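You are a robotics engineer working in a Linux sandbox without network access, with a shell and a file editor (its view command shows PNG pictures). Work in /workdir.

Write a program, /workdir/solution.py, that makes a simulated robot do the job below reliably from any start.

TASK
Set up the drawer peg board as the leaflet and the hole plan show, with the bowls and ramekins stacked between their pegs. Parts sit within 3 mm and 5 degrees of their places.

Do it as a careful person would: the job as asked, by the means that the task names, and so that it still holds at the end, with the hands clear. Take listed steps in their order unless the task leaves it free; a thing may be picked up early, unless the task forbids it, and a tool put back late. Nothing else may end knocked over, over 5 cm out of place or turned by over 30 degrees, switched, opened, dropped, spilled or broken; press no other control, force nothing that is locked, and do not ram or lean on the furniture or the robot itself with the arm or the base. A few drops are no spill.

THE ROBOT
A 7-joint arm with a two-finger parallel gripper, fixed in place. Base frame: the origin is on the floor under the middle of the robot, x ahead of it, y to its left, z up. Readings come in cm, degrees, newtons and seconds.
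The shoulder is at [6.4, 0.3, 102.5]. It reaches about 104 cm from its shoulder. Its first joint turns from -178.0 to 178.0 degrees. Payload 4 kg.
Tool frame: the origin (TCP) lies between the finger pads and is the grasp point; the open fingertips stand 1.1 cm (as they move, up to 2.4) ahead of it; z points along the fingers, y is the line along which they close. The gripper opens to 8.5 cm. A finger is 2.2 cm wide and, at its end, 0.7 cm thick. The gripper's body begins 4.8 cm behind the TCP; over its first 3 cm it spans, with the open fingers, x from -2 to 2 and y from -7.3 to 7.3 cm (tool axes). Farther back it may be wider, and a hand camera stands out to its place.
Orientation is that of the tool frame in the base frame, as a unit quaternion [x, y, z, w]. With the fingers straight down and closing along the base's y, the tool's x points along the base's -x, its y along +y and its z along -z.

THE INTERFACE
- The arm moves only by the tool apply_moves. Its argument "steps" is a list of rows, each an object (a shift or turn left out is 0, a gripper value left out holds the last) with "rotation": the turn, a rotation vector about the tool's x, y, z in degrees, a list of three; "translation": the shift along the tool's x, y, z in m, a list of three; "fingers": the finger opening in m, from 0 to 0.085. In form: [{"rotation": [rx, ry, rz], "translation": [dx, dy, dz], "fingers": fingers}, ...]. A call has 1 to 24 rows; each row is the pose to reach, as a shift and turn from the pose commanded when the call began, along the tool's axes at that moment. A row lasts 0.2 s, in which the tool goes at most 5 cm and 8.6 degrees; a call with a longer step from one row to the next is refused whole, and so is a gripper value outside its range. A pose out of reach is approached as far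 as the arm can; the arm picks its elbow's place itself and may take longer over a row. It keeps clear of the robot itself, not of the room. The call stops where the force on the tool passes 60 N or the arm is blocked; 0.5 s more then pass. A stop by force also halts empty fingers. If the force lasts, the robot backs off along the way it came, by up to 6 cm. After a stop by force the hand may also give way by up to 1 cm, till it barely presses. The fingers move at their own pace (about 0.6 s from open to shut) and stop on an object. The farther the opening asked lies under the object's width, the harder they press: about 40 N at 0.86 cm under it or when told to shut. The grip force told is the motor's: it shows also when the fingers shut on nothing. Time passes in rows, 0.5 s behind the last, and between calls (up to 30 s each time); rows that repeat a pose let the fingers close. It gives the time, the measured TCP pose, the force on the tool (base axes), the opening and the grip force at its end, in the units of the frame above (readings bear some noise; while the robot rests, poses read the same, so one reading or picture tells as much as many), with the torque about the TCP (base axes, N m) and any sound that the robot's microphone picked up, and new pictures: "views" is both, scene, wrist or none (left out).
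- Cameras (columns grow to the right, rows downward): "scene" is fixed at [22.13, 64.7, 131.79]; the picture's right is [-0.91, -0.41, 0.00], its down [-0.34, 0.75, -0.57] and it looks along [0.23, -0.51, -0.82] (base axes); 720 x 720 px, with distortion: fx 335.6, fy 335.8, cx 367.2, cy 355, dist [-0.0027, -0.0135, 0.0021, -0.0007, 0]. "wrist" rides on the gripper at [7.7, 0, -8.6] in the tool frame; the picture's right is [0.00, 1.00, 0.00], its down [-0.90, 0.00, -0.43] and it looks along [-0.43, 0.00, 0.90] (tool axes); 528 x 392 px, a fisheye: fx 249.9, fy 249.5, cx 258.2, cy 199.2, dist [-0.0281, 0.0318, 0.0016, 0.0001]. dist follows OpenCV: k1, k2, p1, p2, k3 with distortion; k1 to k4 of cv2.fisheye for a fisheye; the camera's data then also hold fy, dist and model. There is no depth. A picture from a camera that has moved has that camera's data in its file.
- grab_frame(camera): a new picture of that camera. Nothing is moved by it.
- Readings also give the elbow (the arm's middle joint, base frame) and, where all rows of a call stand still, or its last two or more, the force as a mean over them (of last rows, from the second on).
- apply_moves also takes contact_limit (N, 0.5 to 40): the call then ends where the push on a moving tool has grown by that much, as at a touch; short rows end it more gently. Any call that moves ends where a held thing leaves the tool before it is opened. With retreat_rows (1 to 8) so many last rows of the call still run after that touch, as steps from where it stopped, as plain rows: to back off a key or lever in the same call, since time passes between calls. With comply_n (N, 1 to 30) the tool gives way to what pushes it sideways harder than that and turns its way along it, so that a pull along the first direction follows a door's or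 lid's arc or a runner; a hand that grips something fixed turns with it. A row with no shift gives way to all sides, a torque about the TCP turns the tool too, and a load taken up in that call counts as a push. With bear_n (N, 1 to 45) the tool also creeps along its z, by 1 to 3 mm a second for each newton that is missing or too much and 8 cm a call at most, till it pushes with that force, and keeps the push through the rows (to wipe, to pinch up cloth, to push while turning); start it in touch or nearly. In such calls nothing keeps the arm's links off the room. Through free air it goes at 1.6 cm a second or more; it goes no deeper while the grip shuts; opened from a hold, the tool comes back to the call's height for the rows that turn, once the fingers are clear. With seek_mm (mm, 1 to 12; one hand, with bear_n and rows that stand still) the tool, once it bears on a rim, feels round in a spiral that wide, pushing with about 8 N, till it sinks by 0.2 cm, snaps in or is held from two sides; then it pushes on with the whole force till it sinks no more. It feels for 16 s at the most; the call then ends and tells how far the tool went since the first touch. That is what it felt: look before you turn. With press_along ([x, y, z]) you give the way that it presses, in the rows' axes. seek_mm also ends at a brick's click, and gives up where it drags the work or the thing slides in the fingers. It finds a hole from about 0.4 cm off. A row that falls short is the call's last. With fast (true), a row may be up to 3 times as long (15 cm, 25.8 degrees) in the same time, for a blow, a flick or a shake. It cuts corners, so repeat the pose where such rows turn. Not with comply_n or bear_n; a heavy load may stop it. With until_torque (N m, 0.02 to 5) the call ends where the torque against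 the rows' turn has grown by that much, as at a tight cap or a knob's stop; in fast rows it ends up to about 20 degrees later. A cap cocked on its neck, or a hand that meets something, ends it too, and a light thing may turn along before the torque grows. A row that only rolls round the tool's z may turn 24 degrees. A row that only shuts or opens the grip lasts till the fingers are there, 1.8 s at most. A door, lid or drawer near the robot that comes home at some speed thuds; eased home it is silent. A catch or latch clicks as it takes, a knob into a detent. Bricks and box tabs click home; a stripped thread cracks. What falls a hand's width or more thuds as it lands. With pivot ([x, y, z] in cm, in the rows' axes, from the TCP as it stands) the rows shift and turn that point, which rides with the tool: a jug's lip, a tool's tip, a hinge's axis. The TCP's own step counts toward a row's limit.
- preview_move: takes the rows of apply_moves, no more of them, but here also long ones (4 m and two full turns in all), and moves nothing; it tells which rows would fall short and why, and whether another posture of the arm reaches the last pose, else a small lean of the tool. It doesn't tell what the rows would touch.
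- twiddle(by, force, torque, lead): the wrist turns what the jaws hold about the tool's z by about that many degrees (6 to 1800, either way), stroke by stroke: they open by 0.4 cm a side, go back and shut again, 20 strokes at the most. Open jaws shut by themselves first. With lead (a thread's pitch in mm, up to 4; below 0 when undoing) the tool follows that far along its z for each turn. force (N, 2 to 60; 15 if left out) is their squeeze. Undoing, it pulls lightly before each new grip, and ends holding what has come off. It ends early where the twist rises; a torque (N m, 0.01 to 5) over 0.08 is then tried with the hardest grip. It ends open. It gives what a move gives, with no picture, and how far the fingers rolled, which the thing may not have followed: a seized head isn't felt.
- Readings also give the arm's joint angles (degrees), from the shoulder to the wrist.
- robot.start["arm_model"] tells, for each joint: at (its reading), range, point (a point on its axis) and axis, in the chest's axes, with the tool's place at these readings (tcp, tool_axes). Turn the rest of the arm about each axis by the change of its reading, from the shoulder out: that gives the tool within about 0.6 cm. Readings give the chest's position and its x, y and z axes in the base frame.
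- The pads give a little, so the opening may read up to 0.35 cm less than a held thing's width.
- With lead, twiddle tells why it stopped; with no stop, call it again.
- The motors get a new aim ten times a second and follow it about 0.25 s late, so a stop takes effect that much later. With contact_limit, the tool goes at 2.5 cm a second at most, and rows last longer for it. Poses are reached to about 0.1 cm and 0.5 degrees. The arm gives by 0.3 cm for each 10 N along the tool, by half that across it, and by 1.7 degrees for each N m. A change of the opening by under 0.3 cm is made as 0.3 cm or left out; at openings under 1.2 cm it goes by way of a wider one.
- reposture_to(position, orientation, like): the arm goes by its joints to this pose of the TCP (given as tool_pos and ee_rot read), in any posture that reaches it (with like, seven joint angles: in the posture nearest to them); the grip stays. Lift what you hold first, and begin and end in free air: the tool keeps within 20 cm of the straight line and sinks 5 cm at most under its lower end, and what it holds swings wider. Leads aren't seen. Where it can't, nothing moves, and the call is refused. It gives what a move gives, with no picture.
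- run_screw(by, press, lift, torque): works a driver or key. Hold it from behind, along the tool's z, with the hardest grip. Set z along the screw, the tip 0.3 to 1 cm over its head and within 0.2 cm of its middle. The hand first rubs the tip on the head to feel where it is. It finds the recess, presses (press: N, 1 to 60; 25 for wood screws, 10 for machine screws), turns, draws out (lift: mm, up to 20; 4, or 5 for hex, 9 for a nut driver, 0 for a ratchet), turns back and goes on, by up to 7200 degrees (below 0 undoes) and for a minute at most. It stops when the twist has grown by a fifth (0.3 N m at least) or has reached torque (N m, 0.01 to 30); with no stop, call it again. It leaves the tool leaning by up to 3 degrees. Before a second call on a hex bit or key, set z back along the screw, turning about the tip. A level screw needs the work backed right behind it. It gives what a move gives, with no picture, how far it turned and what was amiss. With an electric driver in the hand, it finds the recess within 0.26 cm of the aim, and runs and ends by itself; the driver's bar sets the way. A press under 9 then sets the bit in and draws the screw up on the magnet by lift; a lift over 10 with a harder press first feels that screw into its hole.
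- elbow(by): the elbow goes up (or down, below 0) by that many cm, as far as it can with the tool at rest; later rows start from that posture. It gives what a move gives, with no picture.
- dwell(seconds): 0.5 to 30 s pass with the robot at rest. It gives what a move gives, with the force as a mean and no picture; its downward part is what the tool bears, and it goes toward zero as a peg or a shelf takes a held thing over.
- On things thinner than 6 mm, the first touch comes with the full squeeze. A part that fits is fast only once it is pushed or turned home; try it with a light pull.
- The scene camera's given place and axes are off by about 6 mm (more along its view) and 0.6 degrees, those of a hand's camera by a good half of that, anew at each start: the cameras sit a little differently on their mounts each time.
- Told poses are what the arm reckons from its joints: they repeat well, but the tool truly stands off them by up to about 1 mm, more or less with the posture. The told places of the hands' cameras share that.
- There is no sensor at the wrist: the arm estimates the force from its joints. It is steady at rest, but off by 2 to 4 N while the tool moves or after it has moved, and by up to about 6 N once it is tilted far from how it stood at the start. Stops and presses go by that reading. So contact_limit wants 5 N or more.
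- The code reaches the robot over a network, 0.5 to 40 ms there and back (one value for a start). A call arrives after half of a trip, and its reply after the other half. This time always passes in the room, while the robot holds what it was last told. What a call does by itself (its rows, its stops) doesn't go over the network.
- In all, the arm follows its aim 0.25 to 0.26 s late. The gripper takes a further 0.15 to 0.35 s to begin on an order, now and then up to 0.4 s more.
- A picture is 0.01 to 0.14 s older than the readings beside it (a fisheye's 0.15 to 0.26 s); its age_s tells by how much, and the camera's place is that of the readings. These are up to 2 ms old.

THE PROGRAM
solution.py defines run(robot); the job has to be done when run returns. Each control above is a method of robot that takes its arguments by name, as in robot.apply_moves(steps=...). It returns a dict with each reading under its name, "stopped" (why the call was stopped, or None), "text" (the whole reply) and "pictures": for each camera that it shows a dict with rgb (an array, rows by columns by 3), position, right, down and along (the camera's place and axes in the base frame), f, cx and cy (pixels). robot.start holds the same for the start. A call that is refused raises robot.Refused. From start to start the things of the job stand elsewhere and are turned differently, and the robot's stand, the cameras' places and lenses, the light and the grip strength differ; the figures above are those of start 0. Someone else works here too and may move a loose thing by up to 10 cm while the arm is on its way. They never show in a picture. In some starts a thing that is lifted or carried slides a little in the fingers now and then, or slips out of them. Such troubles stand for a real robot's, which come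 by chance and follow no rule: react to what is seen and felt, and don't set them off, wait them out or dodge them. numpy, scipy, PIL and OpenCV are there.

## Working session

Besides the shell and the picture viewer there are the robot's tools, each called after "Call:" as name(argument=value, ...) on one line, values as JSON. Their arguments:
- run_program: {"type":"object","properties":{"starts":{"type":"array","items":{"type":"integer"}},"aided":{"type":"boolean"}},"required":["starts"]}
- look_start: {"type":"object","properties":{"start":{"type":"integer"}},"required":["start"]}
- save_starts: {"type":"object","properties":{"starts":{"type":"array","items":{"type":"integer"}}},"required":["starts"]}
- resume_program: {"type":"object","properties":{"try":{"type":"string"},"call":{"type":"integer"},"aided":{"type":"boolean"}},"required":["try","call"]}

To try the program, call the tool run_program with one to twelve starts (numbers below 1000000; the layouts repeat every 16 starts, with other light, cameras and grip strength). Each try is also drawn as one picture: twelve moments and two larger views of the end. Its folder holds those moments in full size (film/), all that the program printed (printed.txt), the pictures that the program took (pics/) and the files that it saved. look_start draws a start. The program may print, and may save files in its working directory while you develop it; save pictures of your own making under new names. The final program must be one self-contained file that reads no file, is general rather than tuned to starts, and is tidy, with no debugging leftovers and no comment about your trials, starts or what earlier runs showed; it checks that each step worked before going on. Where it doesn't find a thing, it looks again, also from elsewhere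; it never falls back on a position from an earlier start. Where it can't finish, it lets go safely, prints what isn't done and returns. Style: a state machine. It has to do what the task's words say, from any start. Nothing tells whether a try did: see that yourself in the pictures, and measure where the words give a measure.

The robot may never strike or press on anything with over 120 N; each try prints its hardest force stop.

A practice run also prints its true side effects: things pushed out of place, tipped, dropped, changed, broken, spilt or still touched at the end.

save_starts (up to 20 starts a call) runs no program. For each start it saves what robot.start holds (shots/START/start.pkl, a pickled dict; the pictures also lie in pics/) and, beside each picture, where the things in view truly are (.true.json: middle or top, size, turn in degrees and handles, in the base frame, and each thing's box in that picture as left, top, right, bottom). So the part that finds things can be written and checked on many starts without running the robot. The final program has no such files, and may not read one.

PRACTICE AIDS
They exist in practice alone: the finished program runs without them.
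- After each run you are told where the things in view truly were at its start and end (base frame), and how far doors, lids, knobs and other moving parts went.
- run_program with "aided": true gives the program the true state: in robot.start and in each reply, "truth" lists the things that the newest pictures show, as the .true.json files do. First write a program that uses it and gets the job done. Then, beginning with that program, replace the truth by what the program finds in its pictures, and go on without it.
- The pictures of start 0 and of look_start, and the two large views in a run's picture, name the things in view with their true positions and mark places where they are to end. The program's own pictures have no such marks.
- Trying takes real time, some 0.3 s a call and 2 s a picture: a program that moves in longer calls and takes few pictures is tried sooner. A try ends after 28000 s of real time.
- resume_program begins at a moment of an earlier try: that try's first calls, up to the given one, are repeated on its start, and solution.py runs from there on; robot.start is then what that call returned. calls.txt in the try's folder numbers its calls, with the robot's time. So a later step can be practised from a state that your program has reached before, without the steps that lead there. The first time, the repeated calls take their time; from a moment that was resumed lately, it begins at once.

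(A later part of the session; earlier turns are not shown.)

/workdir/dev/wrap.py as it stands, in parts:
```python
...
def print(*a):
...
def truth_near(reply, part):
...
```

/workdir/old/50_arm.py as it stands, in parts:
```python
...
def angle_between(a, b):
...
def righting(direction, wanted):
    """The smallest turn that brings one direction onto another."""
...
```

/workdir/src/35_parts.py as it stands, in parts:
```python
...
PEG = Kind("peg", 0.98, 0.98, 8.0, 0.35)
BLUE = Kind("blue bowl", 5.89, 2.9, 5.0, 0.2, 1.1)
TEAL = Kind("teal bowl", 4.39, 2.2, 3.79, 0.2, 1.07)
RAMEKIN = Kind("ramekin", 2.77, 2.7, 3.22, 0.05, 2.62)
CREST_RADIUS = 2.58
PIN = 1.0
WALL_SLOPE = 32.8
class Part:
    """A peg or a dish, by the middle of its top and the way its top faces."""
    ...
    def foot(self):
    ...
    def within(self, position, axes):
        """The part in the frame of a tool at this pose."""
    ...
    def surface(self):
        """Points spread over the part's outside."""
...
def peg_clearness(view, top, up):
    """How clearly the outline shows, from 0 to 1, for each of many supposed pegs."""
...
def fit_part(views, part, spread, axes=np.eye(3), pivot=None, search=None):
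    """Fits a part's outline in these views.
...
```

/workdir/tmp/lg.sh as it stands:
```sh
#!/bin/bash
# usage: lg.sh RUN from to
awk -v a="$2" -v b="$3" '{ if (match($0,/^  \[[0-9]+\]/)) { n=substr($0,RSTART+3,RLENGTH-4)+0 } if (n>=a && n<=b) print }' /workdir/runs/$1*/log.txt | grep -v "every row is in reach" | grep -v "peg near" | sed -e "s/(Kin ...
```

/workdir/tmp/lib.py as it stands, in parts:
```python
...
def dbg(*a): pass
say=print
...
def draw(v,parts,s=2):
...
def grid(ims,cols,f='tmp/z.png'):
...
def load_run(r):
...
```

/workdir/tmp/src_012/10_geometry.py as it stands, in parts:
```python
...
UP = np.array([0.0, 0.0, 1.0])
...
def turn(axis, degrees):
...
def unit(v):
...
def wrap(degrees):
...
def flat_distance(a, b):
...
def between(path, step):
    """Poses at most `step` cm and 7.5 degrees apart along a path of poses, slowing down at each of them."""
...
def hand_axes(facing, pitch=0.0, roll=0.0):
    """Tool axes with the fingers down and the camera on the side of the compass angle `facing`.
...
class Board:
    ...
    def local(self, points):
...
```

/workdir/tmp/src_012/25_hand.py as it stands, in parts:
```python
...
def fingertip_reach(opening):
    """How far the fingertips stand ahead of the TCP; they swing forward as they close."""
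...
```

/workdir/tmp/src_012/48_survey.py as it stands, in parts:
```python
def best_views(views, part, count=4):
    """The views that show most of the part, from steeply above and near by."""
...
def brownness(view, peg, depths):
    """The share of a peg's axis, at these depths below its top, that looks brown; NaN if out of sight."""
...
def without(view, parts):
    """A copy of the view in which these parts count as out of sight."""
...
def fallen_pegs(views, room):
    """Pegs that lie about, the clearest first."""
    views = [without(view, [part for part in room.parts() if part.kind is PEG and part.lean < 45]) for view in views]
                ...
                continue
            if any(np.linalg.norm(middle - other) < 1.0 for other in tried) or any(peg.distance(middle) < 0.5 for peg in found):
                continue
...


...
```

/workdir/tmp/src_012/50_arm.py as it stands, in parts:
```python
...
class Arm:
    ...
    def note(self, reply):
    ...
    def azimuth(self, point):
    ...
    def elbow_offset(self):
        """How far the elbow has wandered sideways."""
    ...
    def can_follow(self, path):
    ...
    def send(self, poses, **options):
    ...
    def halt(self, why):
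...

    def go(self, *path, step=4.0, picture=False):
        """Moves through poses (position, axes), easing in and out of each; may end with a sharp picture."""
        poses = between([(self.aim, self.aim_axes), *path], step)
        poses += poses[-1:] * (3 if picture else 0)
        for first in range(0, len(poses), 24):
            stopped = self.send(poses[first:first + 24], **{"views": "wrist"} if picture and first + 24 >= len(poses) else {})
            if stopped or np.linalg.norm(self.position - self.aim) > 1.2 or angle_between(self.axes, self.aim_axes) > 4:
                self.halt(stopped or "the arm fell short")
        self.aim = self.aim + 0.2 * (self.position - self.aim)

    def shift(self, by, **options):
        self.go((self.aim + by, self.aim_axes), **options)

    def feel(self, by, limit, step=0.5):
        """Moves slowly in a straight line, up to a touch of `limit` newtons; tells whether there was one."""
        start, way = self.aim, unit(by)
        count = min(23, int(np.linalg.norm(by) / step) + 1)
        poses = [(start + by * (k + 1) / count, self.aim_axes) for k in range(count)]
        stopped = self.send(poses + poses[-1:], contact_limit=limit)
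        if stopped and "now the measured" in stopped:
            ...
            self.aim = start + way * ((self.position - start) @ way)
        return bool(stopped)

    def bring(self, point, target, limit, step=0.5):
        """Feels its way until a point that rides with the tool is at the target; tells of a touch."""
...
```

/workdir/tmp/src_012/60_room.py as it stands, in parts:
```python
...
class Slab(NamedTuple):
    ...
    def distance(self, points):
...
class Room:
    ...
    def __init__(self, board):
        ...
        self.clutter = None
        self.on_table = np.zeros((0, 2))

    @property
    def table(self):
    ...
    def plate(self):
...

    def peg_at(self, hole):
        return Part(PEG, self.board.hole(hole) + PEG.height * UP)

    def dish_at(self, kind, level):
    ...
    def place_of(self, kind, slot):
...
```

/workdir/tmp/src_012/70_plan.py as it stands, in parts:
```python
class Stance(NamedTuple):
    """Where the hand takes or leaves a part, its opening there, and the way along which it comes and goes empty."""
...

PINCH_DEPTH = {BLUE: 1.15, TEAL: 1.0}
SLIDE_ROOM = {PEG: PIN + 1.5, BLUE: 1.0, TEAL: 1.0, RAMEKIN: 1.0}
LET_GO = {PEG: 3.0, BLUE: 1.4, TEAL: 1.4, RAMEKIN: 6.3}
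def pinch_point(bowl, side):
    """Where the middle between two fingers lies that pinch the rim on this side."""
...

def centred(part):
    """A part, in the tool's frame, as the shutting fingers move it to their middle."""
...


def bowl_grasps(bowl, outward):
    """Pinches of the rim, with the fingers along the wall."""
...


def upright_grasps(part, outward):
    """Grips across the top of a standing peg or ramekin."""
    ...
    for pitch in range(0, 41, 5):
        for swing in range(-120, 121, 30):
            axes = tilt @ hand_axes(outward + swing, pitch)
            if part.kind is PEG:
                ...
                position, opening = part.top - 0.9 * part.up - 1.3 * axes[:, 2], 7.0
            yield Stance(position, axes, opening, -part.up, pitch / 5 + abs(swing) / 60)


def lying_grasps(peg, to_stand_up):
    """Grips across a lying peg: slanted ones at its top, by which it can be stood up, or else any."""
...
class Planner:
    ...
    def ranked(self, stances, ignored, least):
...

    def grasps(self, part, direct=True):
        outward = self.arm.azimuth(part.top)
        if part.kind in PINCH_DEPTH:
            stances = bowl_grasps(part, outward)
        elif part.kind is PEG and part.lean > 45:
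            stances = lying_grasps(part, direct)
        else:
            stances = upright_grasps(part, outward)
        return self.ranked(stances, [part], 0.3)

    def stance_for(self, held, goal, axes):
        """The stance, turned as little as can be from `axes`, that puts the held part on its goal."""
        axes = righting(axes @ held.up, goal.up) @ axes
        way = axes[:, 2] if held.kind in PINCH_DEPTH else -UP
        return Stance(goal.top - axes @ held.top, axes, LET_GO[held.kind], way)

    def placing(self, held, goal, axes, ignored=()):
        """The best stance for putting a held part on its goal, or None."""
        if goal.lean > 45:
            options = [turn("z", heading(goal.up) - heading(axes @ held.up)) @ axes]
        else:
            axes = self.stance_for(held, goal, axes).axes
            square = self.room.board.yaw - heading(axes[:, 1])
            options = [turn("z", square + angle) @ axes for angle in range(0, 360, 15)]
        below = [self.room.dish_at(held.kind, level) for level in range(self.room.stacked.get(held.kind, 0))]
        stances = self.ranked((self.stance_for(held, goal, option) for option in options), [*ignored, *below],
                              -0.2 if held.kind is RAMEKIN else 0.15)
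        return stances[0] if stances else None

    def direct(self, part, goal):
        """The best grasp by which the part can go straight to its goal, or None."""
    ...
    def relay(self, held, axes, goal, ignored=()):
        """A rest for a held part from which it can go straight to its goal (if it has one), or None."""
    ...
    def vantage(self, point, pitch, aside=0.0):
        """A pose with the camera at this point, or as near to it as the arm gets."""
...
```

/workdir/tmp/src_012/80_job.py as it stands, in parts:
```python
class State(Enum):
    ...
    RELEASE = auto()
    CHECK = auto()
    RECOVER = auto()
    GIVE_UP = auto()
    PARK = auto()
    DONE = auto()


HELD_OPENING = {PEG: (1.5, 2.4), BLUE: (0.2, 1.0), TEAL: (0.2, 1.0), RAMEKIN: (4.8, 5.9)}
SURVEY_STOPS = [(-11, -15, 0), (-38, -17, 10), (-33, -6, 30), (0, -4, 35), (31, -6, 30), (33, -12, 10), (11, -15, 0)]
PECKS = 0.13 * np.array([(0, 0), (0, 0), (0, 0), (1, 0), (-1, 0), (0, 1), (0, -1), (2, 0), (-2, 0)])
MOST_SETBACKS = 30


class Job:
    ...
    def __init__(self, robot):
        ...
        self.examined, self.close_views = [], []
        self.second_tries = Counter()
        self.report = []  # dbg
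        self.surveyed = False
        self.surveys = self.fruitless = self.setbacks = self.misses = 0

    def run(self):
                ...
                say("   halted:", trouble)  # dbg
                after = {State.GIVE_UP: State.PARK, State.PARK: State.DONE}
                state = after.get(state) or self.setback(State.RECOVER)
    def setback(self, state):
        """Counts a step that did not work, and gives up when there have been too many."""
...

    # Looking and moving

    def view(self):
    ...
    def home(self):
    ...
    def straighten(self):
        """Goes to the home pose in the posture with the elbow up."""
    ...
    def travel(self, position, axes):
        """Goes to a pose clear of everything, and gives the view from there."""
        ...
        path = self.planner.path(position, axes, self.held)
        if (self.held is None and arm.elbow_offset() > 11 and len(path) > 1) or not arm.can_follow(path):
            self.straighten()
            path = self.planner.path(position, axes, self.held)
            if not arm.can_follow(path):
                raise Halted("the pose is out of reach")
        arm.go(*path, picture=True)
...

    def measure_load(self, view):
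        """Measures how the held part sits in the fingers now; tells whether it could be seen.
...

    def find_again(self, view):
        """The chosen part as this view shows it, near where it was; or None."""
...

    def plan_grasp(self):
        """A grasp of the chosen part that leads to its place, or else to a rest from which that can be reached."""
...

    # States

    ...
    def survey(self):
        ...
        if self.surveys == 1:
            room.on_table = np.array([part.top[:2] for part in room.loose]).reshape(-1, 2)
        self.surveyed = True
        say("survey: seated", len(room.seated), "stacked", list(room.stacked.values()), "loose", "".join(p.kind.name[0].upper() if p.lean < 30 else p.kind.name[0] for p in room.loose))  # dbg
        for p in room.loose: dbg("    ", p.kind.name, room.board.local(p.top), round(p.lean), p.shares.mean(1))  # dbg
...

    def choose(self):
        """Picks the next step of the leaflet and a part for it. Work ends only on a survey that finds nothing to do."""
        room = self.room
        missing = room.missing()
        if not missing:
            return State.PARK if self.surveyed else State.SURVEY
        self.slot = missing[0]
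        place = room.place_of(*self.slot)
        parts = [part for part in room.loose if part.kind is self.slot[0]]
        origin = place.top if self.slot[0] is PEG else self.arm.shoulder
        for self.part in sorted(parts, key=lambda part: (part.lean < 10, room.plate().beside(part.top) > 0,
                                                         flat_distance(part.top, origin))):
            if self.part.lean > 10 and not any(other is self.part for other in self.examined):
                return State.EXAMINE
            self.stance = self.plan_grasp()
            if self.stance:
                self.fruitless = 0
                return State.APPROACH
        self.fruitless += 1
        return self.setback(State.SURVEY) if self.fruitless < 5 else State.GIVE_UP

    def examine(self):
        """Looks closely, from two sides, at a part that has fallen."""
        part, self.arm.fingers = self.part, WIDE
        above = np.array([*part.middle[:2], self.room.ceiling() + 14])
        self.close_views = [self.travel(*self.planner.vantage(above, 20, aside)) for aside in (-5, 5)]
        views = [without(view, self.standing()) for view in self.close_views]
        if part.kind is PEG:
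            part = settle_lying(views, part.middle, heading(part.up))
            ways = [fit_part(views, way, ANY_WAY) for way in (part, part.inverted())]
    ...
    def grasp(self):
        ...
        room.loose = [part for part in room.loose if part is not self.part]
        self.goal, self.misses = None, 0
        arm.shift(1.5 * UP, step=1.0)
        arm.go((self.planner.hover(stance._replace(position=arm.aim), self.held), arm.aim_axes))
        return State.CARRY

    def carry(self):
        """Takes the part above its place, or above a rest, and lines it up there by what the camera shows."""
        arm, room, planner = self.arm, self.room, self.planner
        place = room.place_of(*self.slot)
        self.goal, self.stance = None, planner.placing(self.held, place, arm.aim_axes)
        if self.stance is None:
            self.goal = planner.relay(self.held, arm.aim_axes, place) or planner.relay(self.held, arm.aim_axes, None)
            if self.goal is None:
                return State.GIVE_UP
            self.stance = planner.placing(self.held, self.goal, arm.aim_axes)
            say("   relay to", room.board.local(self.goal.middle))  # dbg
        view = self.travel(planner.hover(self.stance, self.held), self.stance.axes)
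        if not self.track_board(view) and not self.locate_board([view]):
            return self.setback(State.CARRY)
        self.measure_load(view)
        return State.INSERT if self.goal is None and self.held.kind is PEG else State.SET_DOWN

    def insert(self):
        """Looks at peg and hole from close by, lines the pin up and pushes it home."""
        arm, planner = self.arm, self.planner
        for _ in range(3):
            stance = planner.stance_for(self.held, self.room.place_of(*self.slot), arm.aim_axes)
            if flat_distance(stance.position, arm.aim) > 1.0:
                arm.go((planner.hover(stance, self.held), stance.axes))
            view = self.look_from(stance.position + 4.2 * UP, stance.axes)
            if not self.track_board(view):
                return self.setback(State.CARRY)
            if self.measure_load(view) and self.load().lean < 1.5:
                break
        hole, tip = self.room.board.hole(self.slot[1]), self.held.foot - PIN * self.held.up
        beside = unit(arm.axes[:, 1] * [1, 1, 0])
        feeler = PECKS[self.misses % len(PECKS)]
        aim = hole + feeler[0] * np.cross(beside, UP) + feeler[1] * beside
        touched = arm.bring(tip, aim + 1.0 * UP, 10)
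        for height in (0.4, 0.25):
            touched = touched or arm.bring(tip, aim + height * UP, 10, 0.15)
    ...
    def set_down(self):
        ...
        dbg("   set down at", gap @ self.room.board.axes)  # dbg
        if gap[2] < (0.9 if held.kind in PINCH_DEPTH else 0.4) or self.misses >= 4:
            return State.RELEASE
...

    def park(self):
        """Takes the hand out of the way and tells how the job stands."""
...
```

```bash
cd /workdir; sed -i 's/RAMEKIN = Kind("ramekin", 2.77, 2.7, 3.22, 0.05, 2.62)/RAMEKIN = Kind("ramekin", 2.76, 2.7, 3.2, 0.04, 2.62)/; s/CREST_RADIUS = 2.58/CREST_RADIUS = 2.54/' src/35_parts.py; for r in "432 439" "460 467" "486 493" "514 521"; do tmp/lg.sh 012_start7 $r 150 | grep -v "^     " | sed -e 's/ t=[0-9.]*//' | grep -v "^##" ; echo; done; python3 - <<'E'
exec(open('tmp/lib.py').read())
L,m,B,g,V=load_run('012_start7')
grid([draw(V(i),[],1) for i in (433,435,461,463,487,489)],3)
print([ (i,L[i][1].get('grasp_force')) for i in (437,438,465,491,492,400,401)], [l for l in L[439][1]['text'].split('\n') if 'sound' in l or 'thud' in l])
E
```

```text
  [433] n=22 p=[8.62, 72.04, 86.61] F=[0.1, 1.3, -0.1] op=7.0 q=[80, 62, -21, 39, 14, 72, 27] PIC  
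   found [-0.01 -0.    0.  ] (array([0.96]), array([ 8.59, 72.28, 77.19]), [])
  [434] n=13 p=[8.65, 72.07, 81.06] F=[-0.9, 0.4, 0.3] op=7.0 q=[79, 65, -20, 44, 15, 65, 26]   
  [435] n=5 p=[8.64, 72.07, 81.08] F=[-1.0, 0.4, 0.3] op=7.0 q=[79, 65, -20, 44, 15, 65, 26] PIC  
   found [-0.02 -0.01  0.  ] (array([0.76]), array([ 8.57, 72.27, 77.19]), [])
  [436] n=9 p=[8.68, 72.08, 77.55] F=[-1.1, -0.1, 1.1] op=7.0 q=[79, 68, -20, 45, 15, 61, 26]   
  [437] n=2 p=[8.67, 72.08, 77.59] F=[-1.2, 0.0, 0.9] op=5.44 q=[79, 68, -20, 45, 15, 61, 26]   
  [438] n=4 p=[8.69, 72.07, 79.09] F=[-1.2, 0.1, -3.3] op=5.44 q=[79, 66, -20, 44, 15, 63, 26]   
  [439] n=5 p=[8.65, 72.02, 89.26] F=[-0.7, 1.2, -0.5] op=0.96 q=[80, 61, -21, 38, 14, 74, 27]  stopped in row 5: the held thing left the tool
   halted: stopped in row 5: the held thing left the tool; the commanded pose is now the measured one
   setback GRASP ('ramekin', 1) -> RECOVER call 439

  [461] n=23 p=[6.42, 69.36, 86.46] F=[-0.6, 1.4, 0.3] op=7.03 q=[90, 62, -5, 38, 9, 78, -64] PIC  
   found [ 0.03 -0.04  0.  ] (array([0.97]), array([ 6.59, 69.44, 77.17]), [])
  [462] n=12 p=[6.44, 69.4, 80.99] F=[-0.8, 1.5, 0.7] op=7.03 q=[90, 64, -5, 42, 9, 71, -65]   
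  [463] n=5 p=[6.43, 69.41, 81.04] F=[-0.8, 1.5, 0.6] op=7.03 q=[90, 64, -5, 42, 9, 71, -65] PIC  
   found [ 0.02 -0.02  0.  ] (array([0.94]), array([ 6.61, 69.41, 77.17]), [])
  [464] n=8 p=[6.52, 69.41, 78.56] F=[-0.7, 1.0, -0.7] op=7.03 q=[90, 65, -5, 45, 9, 67, -65]  stopped in row 8: the force on the tool changed
  [465] n=2 p=[6.52, 69.4, 78.55] F=[-0.8, 1.1, -0.6] op=7.03 q=[90, 65, -5, 44, 9, 67, -65]   
  [466] n=6 p=[6.52, 69.37, 86.47] F=[-0.5, 1.3, -1.9] op=7.03 q=[90, 61, -5, 39, 9, 77, -64]   
   setback GRASP ('ramekin', 1) -> SURVEY call 466

  [487] n=24 p=[16.82, 82.52, 87.35] F=[-1.1, 0.4, -2.8] op=7.03 q=[76, 64, -21, 42, 24, 46, -10] PIC  
   found [0.11 0.02 0.  ] (array([0.98]), array([17.16, 83.15, 77.2 ]), [])
  [488] n=13 p=[16.89, 82.58, 81.41] F=[-0.3, 0.9, -1.6] op=7.03 q=[75, 68, -22, 45, 27, 40, -12]   
  [489] n=5 p=[16.88, 82.58, 81.44] F=[-0.4, 0.9, -1.6] op=7.03 q=[75, 68, -22, 45, 27, 40, -12] PIC  
   found [0.01 0.02 0.  ] (array([0.93]), array([17.17, 83.17, 77.2 ]), [])
  [490] n=9 p=[17.06, 82.59, 77.56] F=[-2.1, 1.1, -0.4] op=7.03 q=[75, 70, -21, 46, 28, 36, -13]   
  [491] n=2 p=[17.07, 82.59, 77.61] F=[-2.2, 0.9, -0.7] op=5.44 q=[75, 70, -20, 46, 28, 36, -13]   
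  [492] n=4 p=[17.01, 82.62, 79.08] F=[-1.0, 0.0, -3.0] op=5.44 q=[75, 69, -21, 46, 28, 38, -12]   
  [493] n=5 p=[17.05, 82.49, 89.57] F=[-1.0, 1.1, -1.7] op=0.0 q=[75, 63, -23, 40, 25, 49, -9]  stopped in row 5: the held thing left the tool
   halted: stopped in row 5: the held thing left the tool; the commanded pose is now the measured one
   setback GRASP ('ramekin', 1) -> RECOVER call 493

  [515] n=24 p=[6.63, 69.37, 86.48] F=[-0.2, 0.3, -1.1] op=7.03 q=[78, 64, -37, 41, 31, 77, 19] PIC  
   found [0.01 0.03 0.  ] (array([0.93]), array([ 6.54, 69.46, 77.19]), [])
  [516] n=12 p=[6.65, 69.41, 81.08] F=[-1.9, 1.0, 0.4] op=7.03 q=[77, 67, -38, 45, 34, 71, 17]   
  [517] n=5 p=[6.64, 69.42, 81.09] F=[-1.9, 1.0, 0.5] op=7.03 q=[77, 67, -38, 45, 34, 71, 17] PIC  
   found [-0.01  0.05  0.  ] (array([0.81]), array([ 6.53, 69.51, 77.19]), [])
  [518] n=9 p=[6.64, 69.41, 77.56] F=[-0.4, 0.4, 0.1] op=7.03 q=[77, 69, -37, 47, 35, 67, 16]   
  [519] n=2 p=[6.63, 69.41, 77.59] F=[-0.5, 0.3, -0.4] op=5.47 q=[77, 69, -37, 47, 34, 68, 16]   
  [520] n=4 p=[6.65, 69.46, 79.05] F=[-0.9, 0.6, -2.6] op=5.47 q=[77, 68, -37, 46, 34, 69, 17]   
  [521] n=5 p=[6.52, 69.42, 89.38] F=[-0.1, 1.2, -1.0] op=5.47 q=[78, 63, -38, 38, 31, 81, 19]   

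[(437, 28.5), (438, 29.2), (465, 0.0), (491, 28.4), (492, 29.1), (400, 28.1), (401, 28.6)] []
```

View /workdir/tmp/z.png

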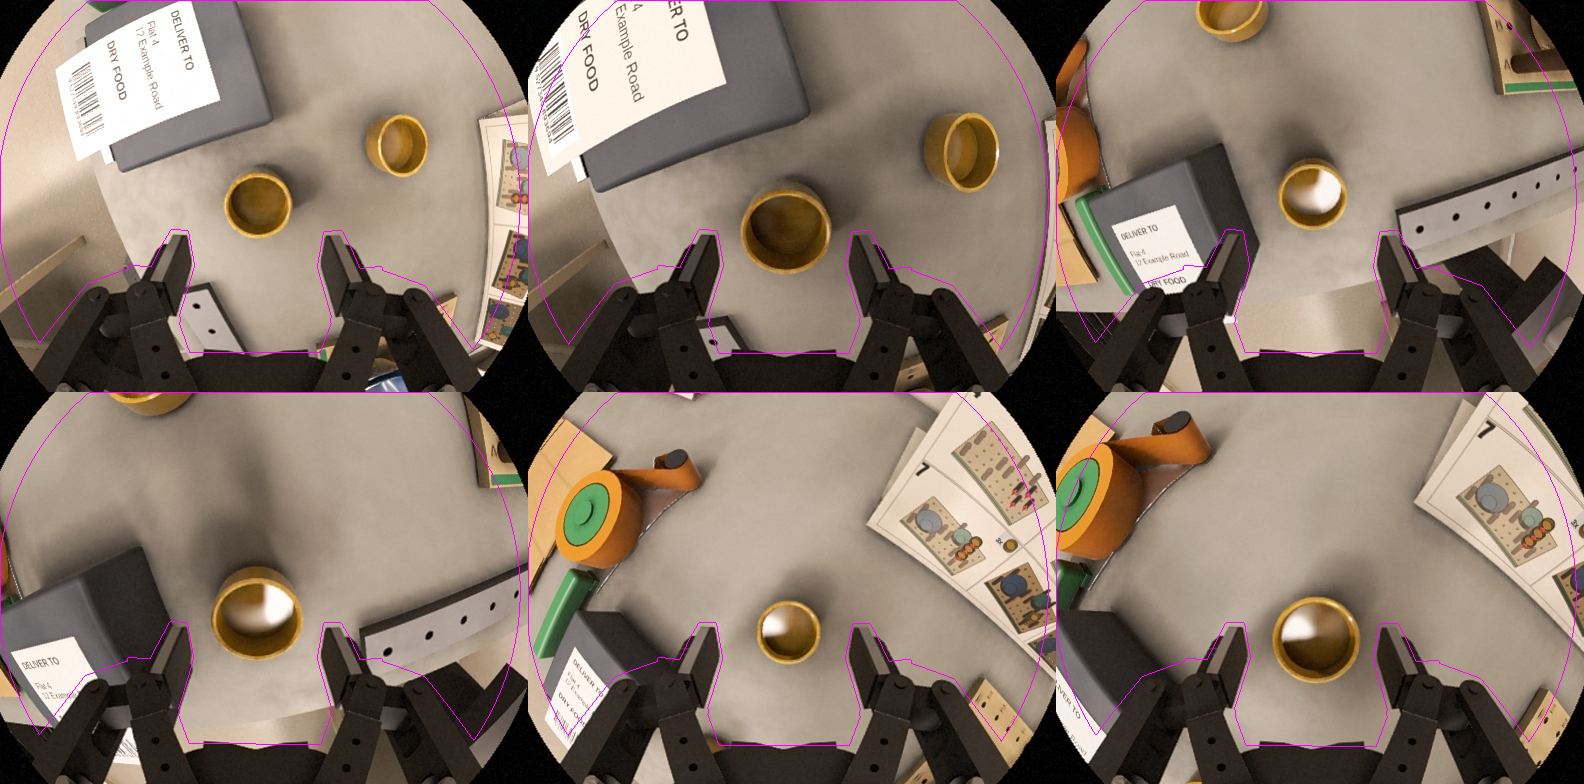

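```bash
cd /workdir; python3 - <<'E'
p='src/50_arm.py'; s=open(p).read()
a=s.index('    def go(self'); b=s.index('    def shift(')
s=s[:a]+'''    def go(self, *path, step=4.0, picture=False):
        """Moves through poses (position, axes), easing in and out of each; may end with a sharp picture.

        Swinging a slanted hand makes the elbow wander, so the move goes in stretches and the elbow is raised between.
        """
        poses = between([(self.aim, self.aim_axes), *path], step)
        poses += poses[-1:] * (3 if picture else 0)
        while poses:
            if self.elbow_offset() > 9:
                self.note(self.robot.elbow(by=30))
            swing = np.degrees(np.cumsum(np.linalg.norm(np.diff([self.aim_axes[:, 2]] + [a[:, 2] for _, a in poses], axis=0), axis=1)))
            count = min(24, len(poses) if swing[-1] < 36 else int(np.searchsorted(swing, 26)))
            stretch, poses = poses[:count], poses[count:]
            stopped = self.send(stretch, **{"views": "wrist"} if picture and not poses else {})
            if stopped or np.linalg.norm(self.position - self.aim) > 1.2 or angle_between(self.axes, self.aim_axes) > 4:
                self.halt(stopped or "the arm fell short")
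        self.aim = self.aim + 0.2 * (self.position - self.aim)

'''+s[b:]
s=s.replace('''        start, way = self.aim, unit(by)
''','''        start, way, force = self.aim, unit(by), np.array(self.reply["wrist_force"])
''')
s=s.replace('''        return bool(stopped)
''','''        return bool(stopped) or (force - self.reply["wrist_force"]) @ way > 6.5
''')
open(p,'w').write(s)

p='src/70_plan.py'; s=open(p).read()
s=s.replace('''PINCH_DEPTH = {BLUE: 1.15, TEAL: 1.0}
''','''BOWLS = BLUE, TEAL
PINCH_DEPTH = 0.9
''')
s=s.replace("in PINCH_DEPTH","in BOWLS")
a=s.index('def bowl_grasps'); b=s.index('def upright_grasps')
s=s[:a]+'''def bowl_grasps(bowl, outward, nested):
    """Pinches of the rim, with the fingers along the wall; shallow and narrow ones for a bowl that sits in another."""
    tilt = righting(UP, bowl.up)
    depth, opening = (0.6, 1.3) if nested else (PINCH_DEPTH, 2.6)
    for swing in range(-120, 121, 15):
        for side in (1, -1):
            axes = tilt @ hand_axes(outward + swing + 90 * side, 0, side * WALL_SLOPE)
            lip = pinch_point(bowl, -tilt @ turn("z", outward + swing)[:, 0])
            position = lip + (depth - fingertip_reach(0.5)) * axes[:, 2]
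            yield Stance(position, axes, opening, axes[:, 2], abs(swing) / 30 + 0.7 * (side < 0))


'''+s[b:]
s=s.replace('''        for swing in range(-120, 121, 30):
            axes = tilt @ hand_axes(outward + swing, pitch)''','''        for facing in facings:
            axes = tilt @ hand_axes(facing, pitch)''').replace("def upright_grasps(part, outward):","def upright_grasps(part, outward, facings):").replace("pitch / 5 + abs(swing) / 60)","pitch / 5 + abs(wrap(facing - outward)) / 60)")
a=s.index('    def grasps(self'); b=s.index('    def stance_for')
s=s[:a]+'''    def grasps(self, part, direct=True):
        room, outward = self.room, self.arm.azimuth(part.top)
        below = [other for other in room.parts() if other.kind is part.kind and flat_distance(other.top, part.top) < 1.5
                 and 0 < part.top[2] - other.top[2] < 1.6 * part.kind.step]
        if part.kind in BOWLS:
            return self.ranked(bowl_grasps(part, outward, bool(below)), [part, *below], 0.15 if below else 0.3)
        if part.kind is PEG and part.lean > 45:
            return self.ranked(lying_grasps(part, direct), [part], 0.3)
        if part.kind is RAMEKIN and flat_distance(part.top, room.dish_at(RAMEKIN, 0).top) < 1.0:
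            return self.ranked(upright_grasps(part, outward, room.board.yaw + np.arange(45, 360, 90)), [part, *below], -0.4)
        return self.ranked(upright_grasps(part, outward, outward + np.arange(-120, 121, 30)), [part, *below], 0.3)

    def nudge(self, dish, place):
        """A stance astride the rim, from which one pad can push a dish toward its place, and that push; or None."""
        room, off, opening = self.room, (dish.top - place.top) * [1, 1, 0], 2.4
        stances = []
        for angle in room.board.yaw + np.arange(0, 360, 7.5):
            side = turn("z", angle)[:, 0]
            if side @ unit(off) > 0.7:
                position = dish.top + (dish.kind.radius + 0.35 - opening / 2) * side + (fingertip_reach(opening) - 0.5) * UP
                stances += [Stance(position, hand_axes(angle + facing), opening, -UP, 12 * (1 - side @ unit(off))) for facing in (90, -90)]
        stack = [room.dish_at(dish.kind, level) for level in range(room.stacked[dish.kind])]
        for stance in self.ranked(stances, stack, -0.2 if dish.kind is RAMEKIN else 0.3):
            side = unit((stance.position - dish.top) * [1, 1, 0])
            return stance, -(0.35 + off @ side) * side
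        return None

'''+s[b:]
open(p,'w').write(s)

p='src/80_job.py'; s=open(p).read()
s=s.replace("    CHECK = auto()\n    RECOVER = auto()\n    GIVE_UP = auto()\n","    CHECK_PEG = auto()\n    CHECK_DISH = auto()\n    NUDGE = auto()\n    RECOVER = auto()\n    GIVE_UP = auto()\n    LET_GO = auto()\n")
s=s.replace("BLUE: (0.2, 1.0), TEAL: (0.2, 1.0)","BLUE: (0.2, 0.66), TEAL: (0.2, 0.66)")
s=s.replace("MOST_SETBACKS = 30\n","""MOST_SETBACKS = 40
MOST_MISSES = {PEG: len(PECKS), BLUE: 3, TEAL: 3, RAMEKIN: 3}
NEST_DROP = 0.5
""")
s=s.replace('''        self.second_tries = Counter()
''','''        self.checked, self.nudges = {}, Counter()
''')
s=s.replace("after = {State.GIVE_UP: State.PARK, State.PARK: State.DONE}","after = {State.GIVE_UP: State.LET_GO, State.LET_GO: State.PARK, State.PARK: State.DONE}")
s=s.replace('''        if (self.held is None and arm.elbow_offset() > 11 and len(path) > 1) or not arm.can_follow(path):
''','''        if not arm.can_follow(path):
''')
a=s.index('    def measure_load'); b=s.index('    def find_again')
s=s[:a]+'''    def measure_peg(self, view):
        """Measures how the held peg has swung in the fingers; tells whether it could be seen.

        A picture cannot tell a peg's slide from its swing, so the slide is left to the touch of the pin.
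        """
        arm, load = self.arm, self.load()
        grip = arm.position + 1.2 * arm.axes[:, 2]
        swing = np.arange(-14, 14.1, 0.5)
        turns = Rotation.from_rotvec(np.radians(swing)[:, None] * arm.axes[:, 1])
        tops, ups = grip + turns.apply(load.top - grip), turns.apply(load.up)
        best = (peg_clearness(view, tops, ups) - 0.004 * np.abs(swing)).argmax()
        frame = np.column_stack([np.cross(arm.axes[:, 1], -load.up), arm.axes[:, 1], -load.up])
        fitted = fit_part([view], Part(PEG, tops[best], ups[best]), (0, 0.1, 0, 1, 3, 0), frame, grip, 0.2)
        dbg("   load", (fitted.top - load.top) @ arm.axes, np.degrees(np.cross(load.up, fitted.up)) @ arm.axes, fitted.shares, "top", fitted.top, "lean", fitted.lean, truth_near(arm.reply, fitted))  # dbg
        if fitted.share > 0.45:
            self.held = fitted.within(arm.position, arm.axes)
        return fitted.share > 0.45

    def measure_dish(self, view):
        """Measures how far the held dish has slid down between the pads."""
        arm, load = self.arm, self.load()
        view = without(view, [part for part in self.room.parts() if part.kind is load.kind])
        frame = righting(arm.axes[:, 2], -load.up) @ arm.axes if load.kind is RAMEKIN else arm.axes
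        fitted = fit_part([view], load, (0, 0, 0.5, 0, 0, 0), frame)
        dbg("   load", (fitted.top - load.top) @ frame, fitted.shares, "top", fitted.top, "lean", fitted.lean, truth_near(arm.reply, fitted))  # dbg
        if fitted.share > 0.4 and (fitted.top - load.top) @ frame[:, 2] > 0.2:
            say("   slid", self.slot[0].name, round((fitted.top - load.top) @ frame[:, 2], 2), round(fitted.share, 2), len(self.robot.log) - 1)  # dbg
            self.held = fitted.within(arm.position, arm.axes)

'''+s[b:]
a=s.index('    def plan_grasp'); b=s.index('    # States')
s=s[:a]+'''    def destination(self, part):
        """The place for which this part is wanted now; None if it is only in the way."""
        return self.room.place_of(*self.slot) if part.kind is self.slot[0] else None

    def plan_grasp(self):
        """A grasp of the chosen part that leads to its place, or else to a rest from which that can be reached."""
        place = self.destination(self.part)
        grasp = place and self.planner.direct(self.part, place)
        if grasp:
            return grasp
        for grasp in self.planner.grasps(self.part, direct=False)[:3]:
            if self.planner.relay(self.part.within(grasp.position, grasp.axes), grasp.axes, place, [self.part]):
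                return grasp
        return None

'''+s[b:]
s=s.replace('''        self.surveyed = True
''','''        self.surveyed, self.checked = True, {}
''')
s=s.replace('''            room.on_table = np.array([part.top[:2] for part in room.loose]).reshape(-1, 2)
''','''            room.on_table = np.array([part.top[:2] for part in room.loose]).reshape(-1, 2)
            room.backdrop = [without(view, room.parts()) for view in views] if lost <= 0 else []
''')
a=s.index('    def choose(self'); b=s.index('    def examine')
s=s[:a]+'''    def choose(self):
        """Picks the next step of the leaflet and a part for it; whatever lies loose on the board comes first.

        Work ends only on a survey that finds nothing to do.
        """
        room = self.room
        for kind, count in room.stacked.items():
            if count and (kind, count - 1) not in self.checked:
                self.slot = kind, count - 1
                return State.CHECK_DISH
        missing = room.missing()
        if not missing:
            return State.PARK if self.surveyed else State.SURVEY
        self.slot = missing[0]
        place = room.place_of(*self.slot)
        in_the_way = [part for part in room.loose if part.distance(place.surface()).min() < 0.3]
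        parts = in_the_way or [part for part in room.loose if part.kind is place.kind or room.on_board(part)]
        origin = place.top if place.kind is PEG else self.arm.shoulder
        for self.part in sorted(parts, key=lambda part: (not room.on_board(part), part.lean < 10, flat_distance(part.top, origin))):
            if self.part.lean > 10 and not any(other is self.part for other in self.examined):
                return State.EXAMINE
            self.stance = self.plan_grasp()
            if self.stance:
                self.fruitless = 0
                return State.APPROACH
        self.fruitless += 1
        return self.setback(State.SURVEY) if self.fruitless < 5 else State.GIVE_UP

'''+s[b:]
a=s.index('        self.goal, self.misses = None, 0'); b=s.index('    def park(self')
s=s[:a]+'''        self.goal, self.misses = None, 0
        self.trusted = self.part.kind is PEG or self.part.lean < 4 and self.part.foot[2] < room.board.centre[2] + 0.2
        arm.shift(1.5 * UP, step=1.0)
        arm.go((self.planner.hover(stance._replace(position=arm.aim), self.held), arm.aim_axes))
        return State.CARRY

    def carry(self):
        """Takes the part above its place. One that cannot go there as it is held is taken above a rest instead."""
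        arm, room, planner = self.arm, self.room, self.planner
        place = self.destination(self.held)
        fit = place and self.trusted and self.misses < MOST_MISSES[place.kind]
        self.goal, self.stance = None, fit and planner.placing(self.held, place, arm.aim_axes)
        if not self.stance:
            self.goal = place and planner.relay(self.held, arm.aim_axes, place) or planner.relay(self.held, arm.aim_axes, None)
            if self.goal is None:
                return State.GIVE_UP
            self.stance = planner.placing(self.held, self.goal, arm.aim_axes)
            say("   relay to", room.board.local(self.goal.middle))  # dbg
        view = self.travel(planner.hover(self.stance, self.held), self.stance.axes)
        if self.goal is None and not self.track_board(view) and not self.locate_board([view]):
            return self.missed(State.CARRY)
        if self.held.kind is PEG:
            self.measure_peg(view)
            return State.SET_DOWN if self.goal else State.INSERT
        self.measure_dish(view)
        if self.goal is None and self.held.kind in BOWLS and pinch_depth(self.held) < PINCH_DEPTH - 0.5:
            self.trusted = False
            return self.setback(State.CARRY)
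        return State.SET_DOWN

    def insert(self):
        """Looks at peg and hole from close by, lines the pin up and pushes it home."""
        arm, planner = self.arm, self.planner
        for _ in range(3):
            stance = planner.stance_for(self.held, self.room.place_of(*self.slot), arm.aim_axes)
            if flat_distance(stance.position, arm.aim) > 1.0:
                arm.go((planner.hover(stance, self.held), stance.axes))
            view = self.look_from(stance.position + 4.2 * UP, stance.axes)
            if not self.track_board(view):
                return self.missed(State.CARRY)
            if self.measure_peg(view) and self.load().lean < 1.5:
                break
        hole, tip = self.room.board.hole(self.slot[1]), self.held.foot - PIN * self.held.up
        beside = unit(arm.axes[:, 1] * [1, 1, 0])
        aim = hole + PECKS[self.misses] @ [np.cross(beside, UP), beside]
        touched = arm.bring(tip, aim + 1.0 * UP, 8)
        for height in (0.4, 0.25):
            touched = touched or arm.bring(tip, aim + height * UP, 8, 0.15)
            if flat_distance(arm.position + arm.axes @ tip, aim) < 0.06:
                break
        before = arm.position + arm.axes @ tip - hole  # dbg
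        if not touched:
            arm.feel((hole[2] - PIN - 0.35 - (arm.position + arm.axes @ tip)[2]) * UP, 10, 0.15)
        depth = hole[2] - (arm.position + arm.axes @ tip)[2]
        dbg("   insert from", before, "depth", depth, touched)  # dbg
        if depth > PIN / 2:
            return State.RELEASE
        say("   miss depth", round(depth, 2))  # dbg
        self.held = Part(PEG, self.held.top + min(depth, 0.0) * self.held.up, self.held.up)
        arm.shift(2.5 * UP, step=1.0)
        return self.missed(State.INSERT if self.misses + 1 < MOST_MISSES[PEG] else State.CARRY)

    def set_down(self):
        """Lowers a dish on its stack, or any part on its rest, until it is borne.

        In a nest the outer finger would meet the lower bowl's lip first. There the bowl is let go a little above its
        seat, and a little beyond it, since it swings toward the hand as it sinks.
        """
        arm, planner, held = self.arm, self.planner, self.held
        goal = self.goal or self.room.place_of(*self.slot)
        self.stance = stance = planner.stance_for(held, goal, arm.aim_axes)
        lower = self.checked.get((held.kind, self.slot[1] - 1)) if self.goal is None else None
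        aim = goal.top - 0.1 * UP
        if lower and held.kind in BOWLS:
            drop = max(0.15, NEST_DROP - 1.9 * (PINCH_DEPTH - pinch_depth(held)))
            aim = goal.top + drop * (UP + 0.59 * unit(stance.way * [1, 1, 0]))
        elif lower:
            aim = aim + self.misses / 2 * (lower.top - goal.top) * [1, 1, 0]
        arm.go((planner.hover(stance, held), stance.axes))
        touched = arm.bring(held.top, goal.top + 2.2 * UP, 7)
        for height in (0.9, 0.4, 0.0):
            touched = touched or arm.bring(held.top, aim + height * UP, 6, 0.15)
        gap = self.load().top - aim
        dbg("   set down at", gap @ self.room.board.axes, touched, "way", unit(stance.way * [1, 1, 1e-6]) @ self.room.board.axes)  # dbg
        if gap[2] < (0.45 if lower else 1.0) or self.misses > MOST_MISSES[held.kind] + 2:
            return State.RELEASE
        if gap[2] > 1.0:
            self.planner.failed.append(stance)
        arm.go((planner.hover(stance, held), stance.axes), step=2.0)
        return self.missed(State.CARRY)

    def release(self):
        """Lets go and draws back."""
        arm, room, (kind, slot) = self.arm, self.room, self.slot
        part = self.goal or room.place_of(kind, slot)
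        stance = self.planner.stance_for(self.held, part, arm.aim_axes)._replace(position=arm.position)
        self.held = None
        arm.grip(stance.opening)
        arm.shift(-3 * stance.way, step=1.2)
        if self.goal:
            room.loose.append(part)
        elif kind is PEG:
            room.seated.add(slot)
        else:
            room.stacked[kind] += 1
        hover = self.planner.hover(stance)
        arm.go((np.array([*hover[:2], max(hover[2], part.top[2] + 5.5)]), arm.aim_axes), picture=kind is PEG)
        if self.goal:
            return State.SURVEY if self.misses else State.CHOOSE
        return State.CHECK_PEG if kind is PEG else State.CHECK_DISH

    def check_peg(self):
        """Makes sure that the peg stands upright and all the way down in its hole."""
        place = self.room.place_of(*self.slot)
        seen = fit_part([self.view()], place, (0.3, 0.3, 0.3, 1, 1, 0))
        dbg("   placed", self.slot[1], (seen.top - place.top) @ self.room.board.axes, seen.lean, seen.shares.mean(0), truth_near(self.arm.reply, seen))  # dbg
        if seen.share < 0.5 or np.linalg.norm(seen.top - place.top) > 0.5:
            return self.setback(State.SURVEY)
        return State.CHOOSE

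    def check_dish(self):
        """Measures the top dish of a stack from above. It is nudged if a little off, and taken again if cocked."""
        room, (kind, level) = self.room, self.slot
        view = self.travel(*self.planner.vantage(room.place_of(kind, level).top + (9 + 2 * kind.radius) * UP, 15))
        self.track_board(view)
        place = room.place_of(kind, level)
        seen = fit_part([view], place, (0.7, 0.7, 0.5, 0, 0, 0))
        dbg("   placed", level, (seen.top - place.top) @ room.board.axes, seen.shares.mean(0), truth_near(self.arm.reply, seen))  # dbg
        self.report.append(f"{kind.name[0]}{level}:" + ",".join(f"{100 * x:.0f}" for x in (seen.top - place.top) @ room.board.axes))  # dbg
        if seen.share < 0.5 and not self.surveyed or abs(seen.top[2] - place.top[2]) > 0.8 and not self.surveyed:
            return self.setback(State.SURVEY)
        off = flat_distance(seen.top, place.top)
        if seen.share < 0.5 or seen.top[2] - place.top[2] > 0.25 or off > 0.8:
            room.stacked[kind] -= 1
            room.loose.append(seen)
            return self.setback(State.CHOOSE)
        self.part = Part(kind, [*seen.top[:2], place.top[2]])
        if off > (0.26 if kind is RAMEKIN and level else NUDGE_FROM) and self.nudges[self.slot] < 4:
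            return State.NUDGE
        self.checked[self.slot] = self.part
        return State.CHOOSE

    def nudge(self):
        """Pushes the top dish of a stack toward its place, with one pad against the rim."""
        arm = self.arm
        self.nudges[self.slot] += 1
        plan = self.planner.nudge(self.part, self.room.place_of(*self.slot))
        if plan is None:
            return self.setback(State.CHECK_DISH)
        self.stance, push = plan
        arm.fingers = self.stance.opening
        self.travel(self.planner.hover(self.stance), self.stance.axes)
        tcp = np.zeros(3)
        touched = arm.bring(tcp, self.stance.position + 1.0 * UP, 7) or arm.bring(tcp, self.stance.position, 7, 0.25)
        for _ in range(3):
            short = (self.stance.position + push - arm.position) @ unit(push)
            if not touched and short > 0.03:
                touched = arm.feel(0.85 * short * unit(push), 7, 0.08)
        dbg("   nudged", push @ self.room.board.axes, "short", (self.stance.position + push - arm.position) @ unit(push), touched)  # dbg
        arm.go((self.stance.position, self.stance.axes), (self.planner.hover(self.stance), self.stance.axes), step=1.5)
        if touched:
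            self.planner.failed.append(self.stance)
        return State.CHECK_DISH

    def recover(self):
        """After a move that was cut short: rises, and goes on with the part in hand or with a new survey."""
        arm = self.arm
        if self.room is None:
            return State.FIND_BOARD
        slipped = self.held and not self.holds()
        if slipped:
            self.held = None
        elif self.stance:
            self.planner.failed.append(self.stance)
        self.stance = None
        here = Stance(arm.aim, arm.aim_axes, max(arm.opening, 0.0), -UP)
        arm.go((self.planner.hover(here, self.held), arm.aim_axes), step=2.0)
        if not slipped:
            self.straighten()
        if self.held:
            self.misses += 1
            return State.CARRY
        return State.SURVEY if self.surveys else State.CALIBRATE

    def give_up(self):
        """Takes what the hand still holds above a free spot."""
        if not self.held or not self.holds():
            self.held = None
            return State.PARK
        rest = self.planner.relay(self.held, self.arm.aim_axes, None)
        if rest:
            stance = self.planner.placing(self.held, rest, self.arm.aim_axes)
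            self.travel(self.planner.hover(stance, self.held), stance.axes)
        return State.LET_GO

    def let_go(self):
        """Lowers the held part until something bears it, and opens the fingers."""
        arm = self.arm
        arm.feel((self.room.table - self.load().surface()[:, 2].min()) * UP, 6)
        arm.grip(LET_GO[self.held.kind])
        self.held = None
        arm.shift(10 * UP, step=2.0)
        return State.PARK

'''+s[b:]
s=s.replace('''    # Looking and moving
''','''    def missed(self, state):
        """Counts a failed attempt with the part in hand; after too many, that part is laid aside."""
        self.misses += 1
        return self.setback(state)

    # Looking and moving
''')
s=s.replace("        self.surveyed = False\n        self.surveys =","        self.surveyed = self.trusted = False\n        self.surveys =")
s=s.replace("NEST_DROP = 0.5\n","NEST_DROP = 0.5\nNUDGE_FROM = 0.12\n")
s=s.replace("self.held, self.stance, self.held","XX")
open(p,'w').write(s)

p='src/70_plan.py'; s=open(p).read()
s=s.replace('''def centred(part):''','''def pinch_depth(bowl):
    """How far the fingertips reach past the rim of a held bowl, given in the tool's frame."""
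    return fingertip_reach(0.5) - pinch_point(bowl, -bowl.top * [0, 1, 0])[2]


def centred(part):''')
open(p,'w').write(s)

p='src/60_room.py'; s=open(p).read()
s=s.replace('''        self.on_table = np.zeros((0, 2))
''','''        self.on_table = np.zeros((0, 2))
        self.backdrop = []
''')
s=s.replace('''    def peg_at(self''','''    def on_board(self, part):
        return self.plate().beside(part.middle) < 0

    def peg_at(self''')
open(p,'w').write(s)

p='src/48_survey.py'; s=open(p).read()
s=s.replace('''            if any(np.linalg.norm(middle - other) < 1.0''','''            earlier = np.array([brownness(other, guess, np.arange(1.0, 7.5)) for other in best_views(room.backdrop, guess)])
            if (earlier > 0.25).sum() > (earlier <= 0.25).sum():
                continue
            if any(np.linalg.norm(middle - other) < 1.0''')
s=s.replace('''    """Pegs that lie about, the clearest first."""''','''    """Pegs that lie about, the clearest first. What was brown before any peg had fallen does not count."""''')
open(p,'w').write(s)
E
grep -n "PINCH_DEPTH\|measure_load\|State.CHECK\b" src/*.py; ./build.sh; python3 - <<'E'
exec(open('/workdir/tmp/lib.py').read())
for s in list(bowl_grasps(Part(TEAL,[0,0,0]),0,False))[16:18]:
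    h=centred(Part(TEAL,[0,0,0]).within(s.position,s.axes)); print(h.top,h.up,pinch_depth(h))
E
```

```text
src/70_plan.py:13:PINCH_DEPTH = 0.9
src/70_plan.py:38:    depth, opening = (0.6, 1.3) if nested else (PINCH_DEPTH, 2.6)
src/80_job.py:410:        if self.goal is None and self.held.kind in BOWLS and pinch_depth(self.held) < PINCH_DEPTH - 0.5:
src/80_job.py:459:            drop = max(0.15, NEST_DROP - 1.9 * (PINCH_DEPTH - pinch_depth(held)))
[0.   3.46 3.77] [ 0.    0.54 -0.84] 0.8999999999999999
[ 0.   -3.46  3.77] [ 0.   -0.54 -0.84] 0.8999999999999999
```

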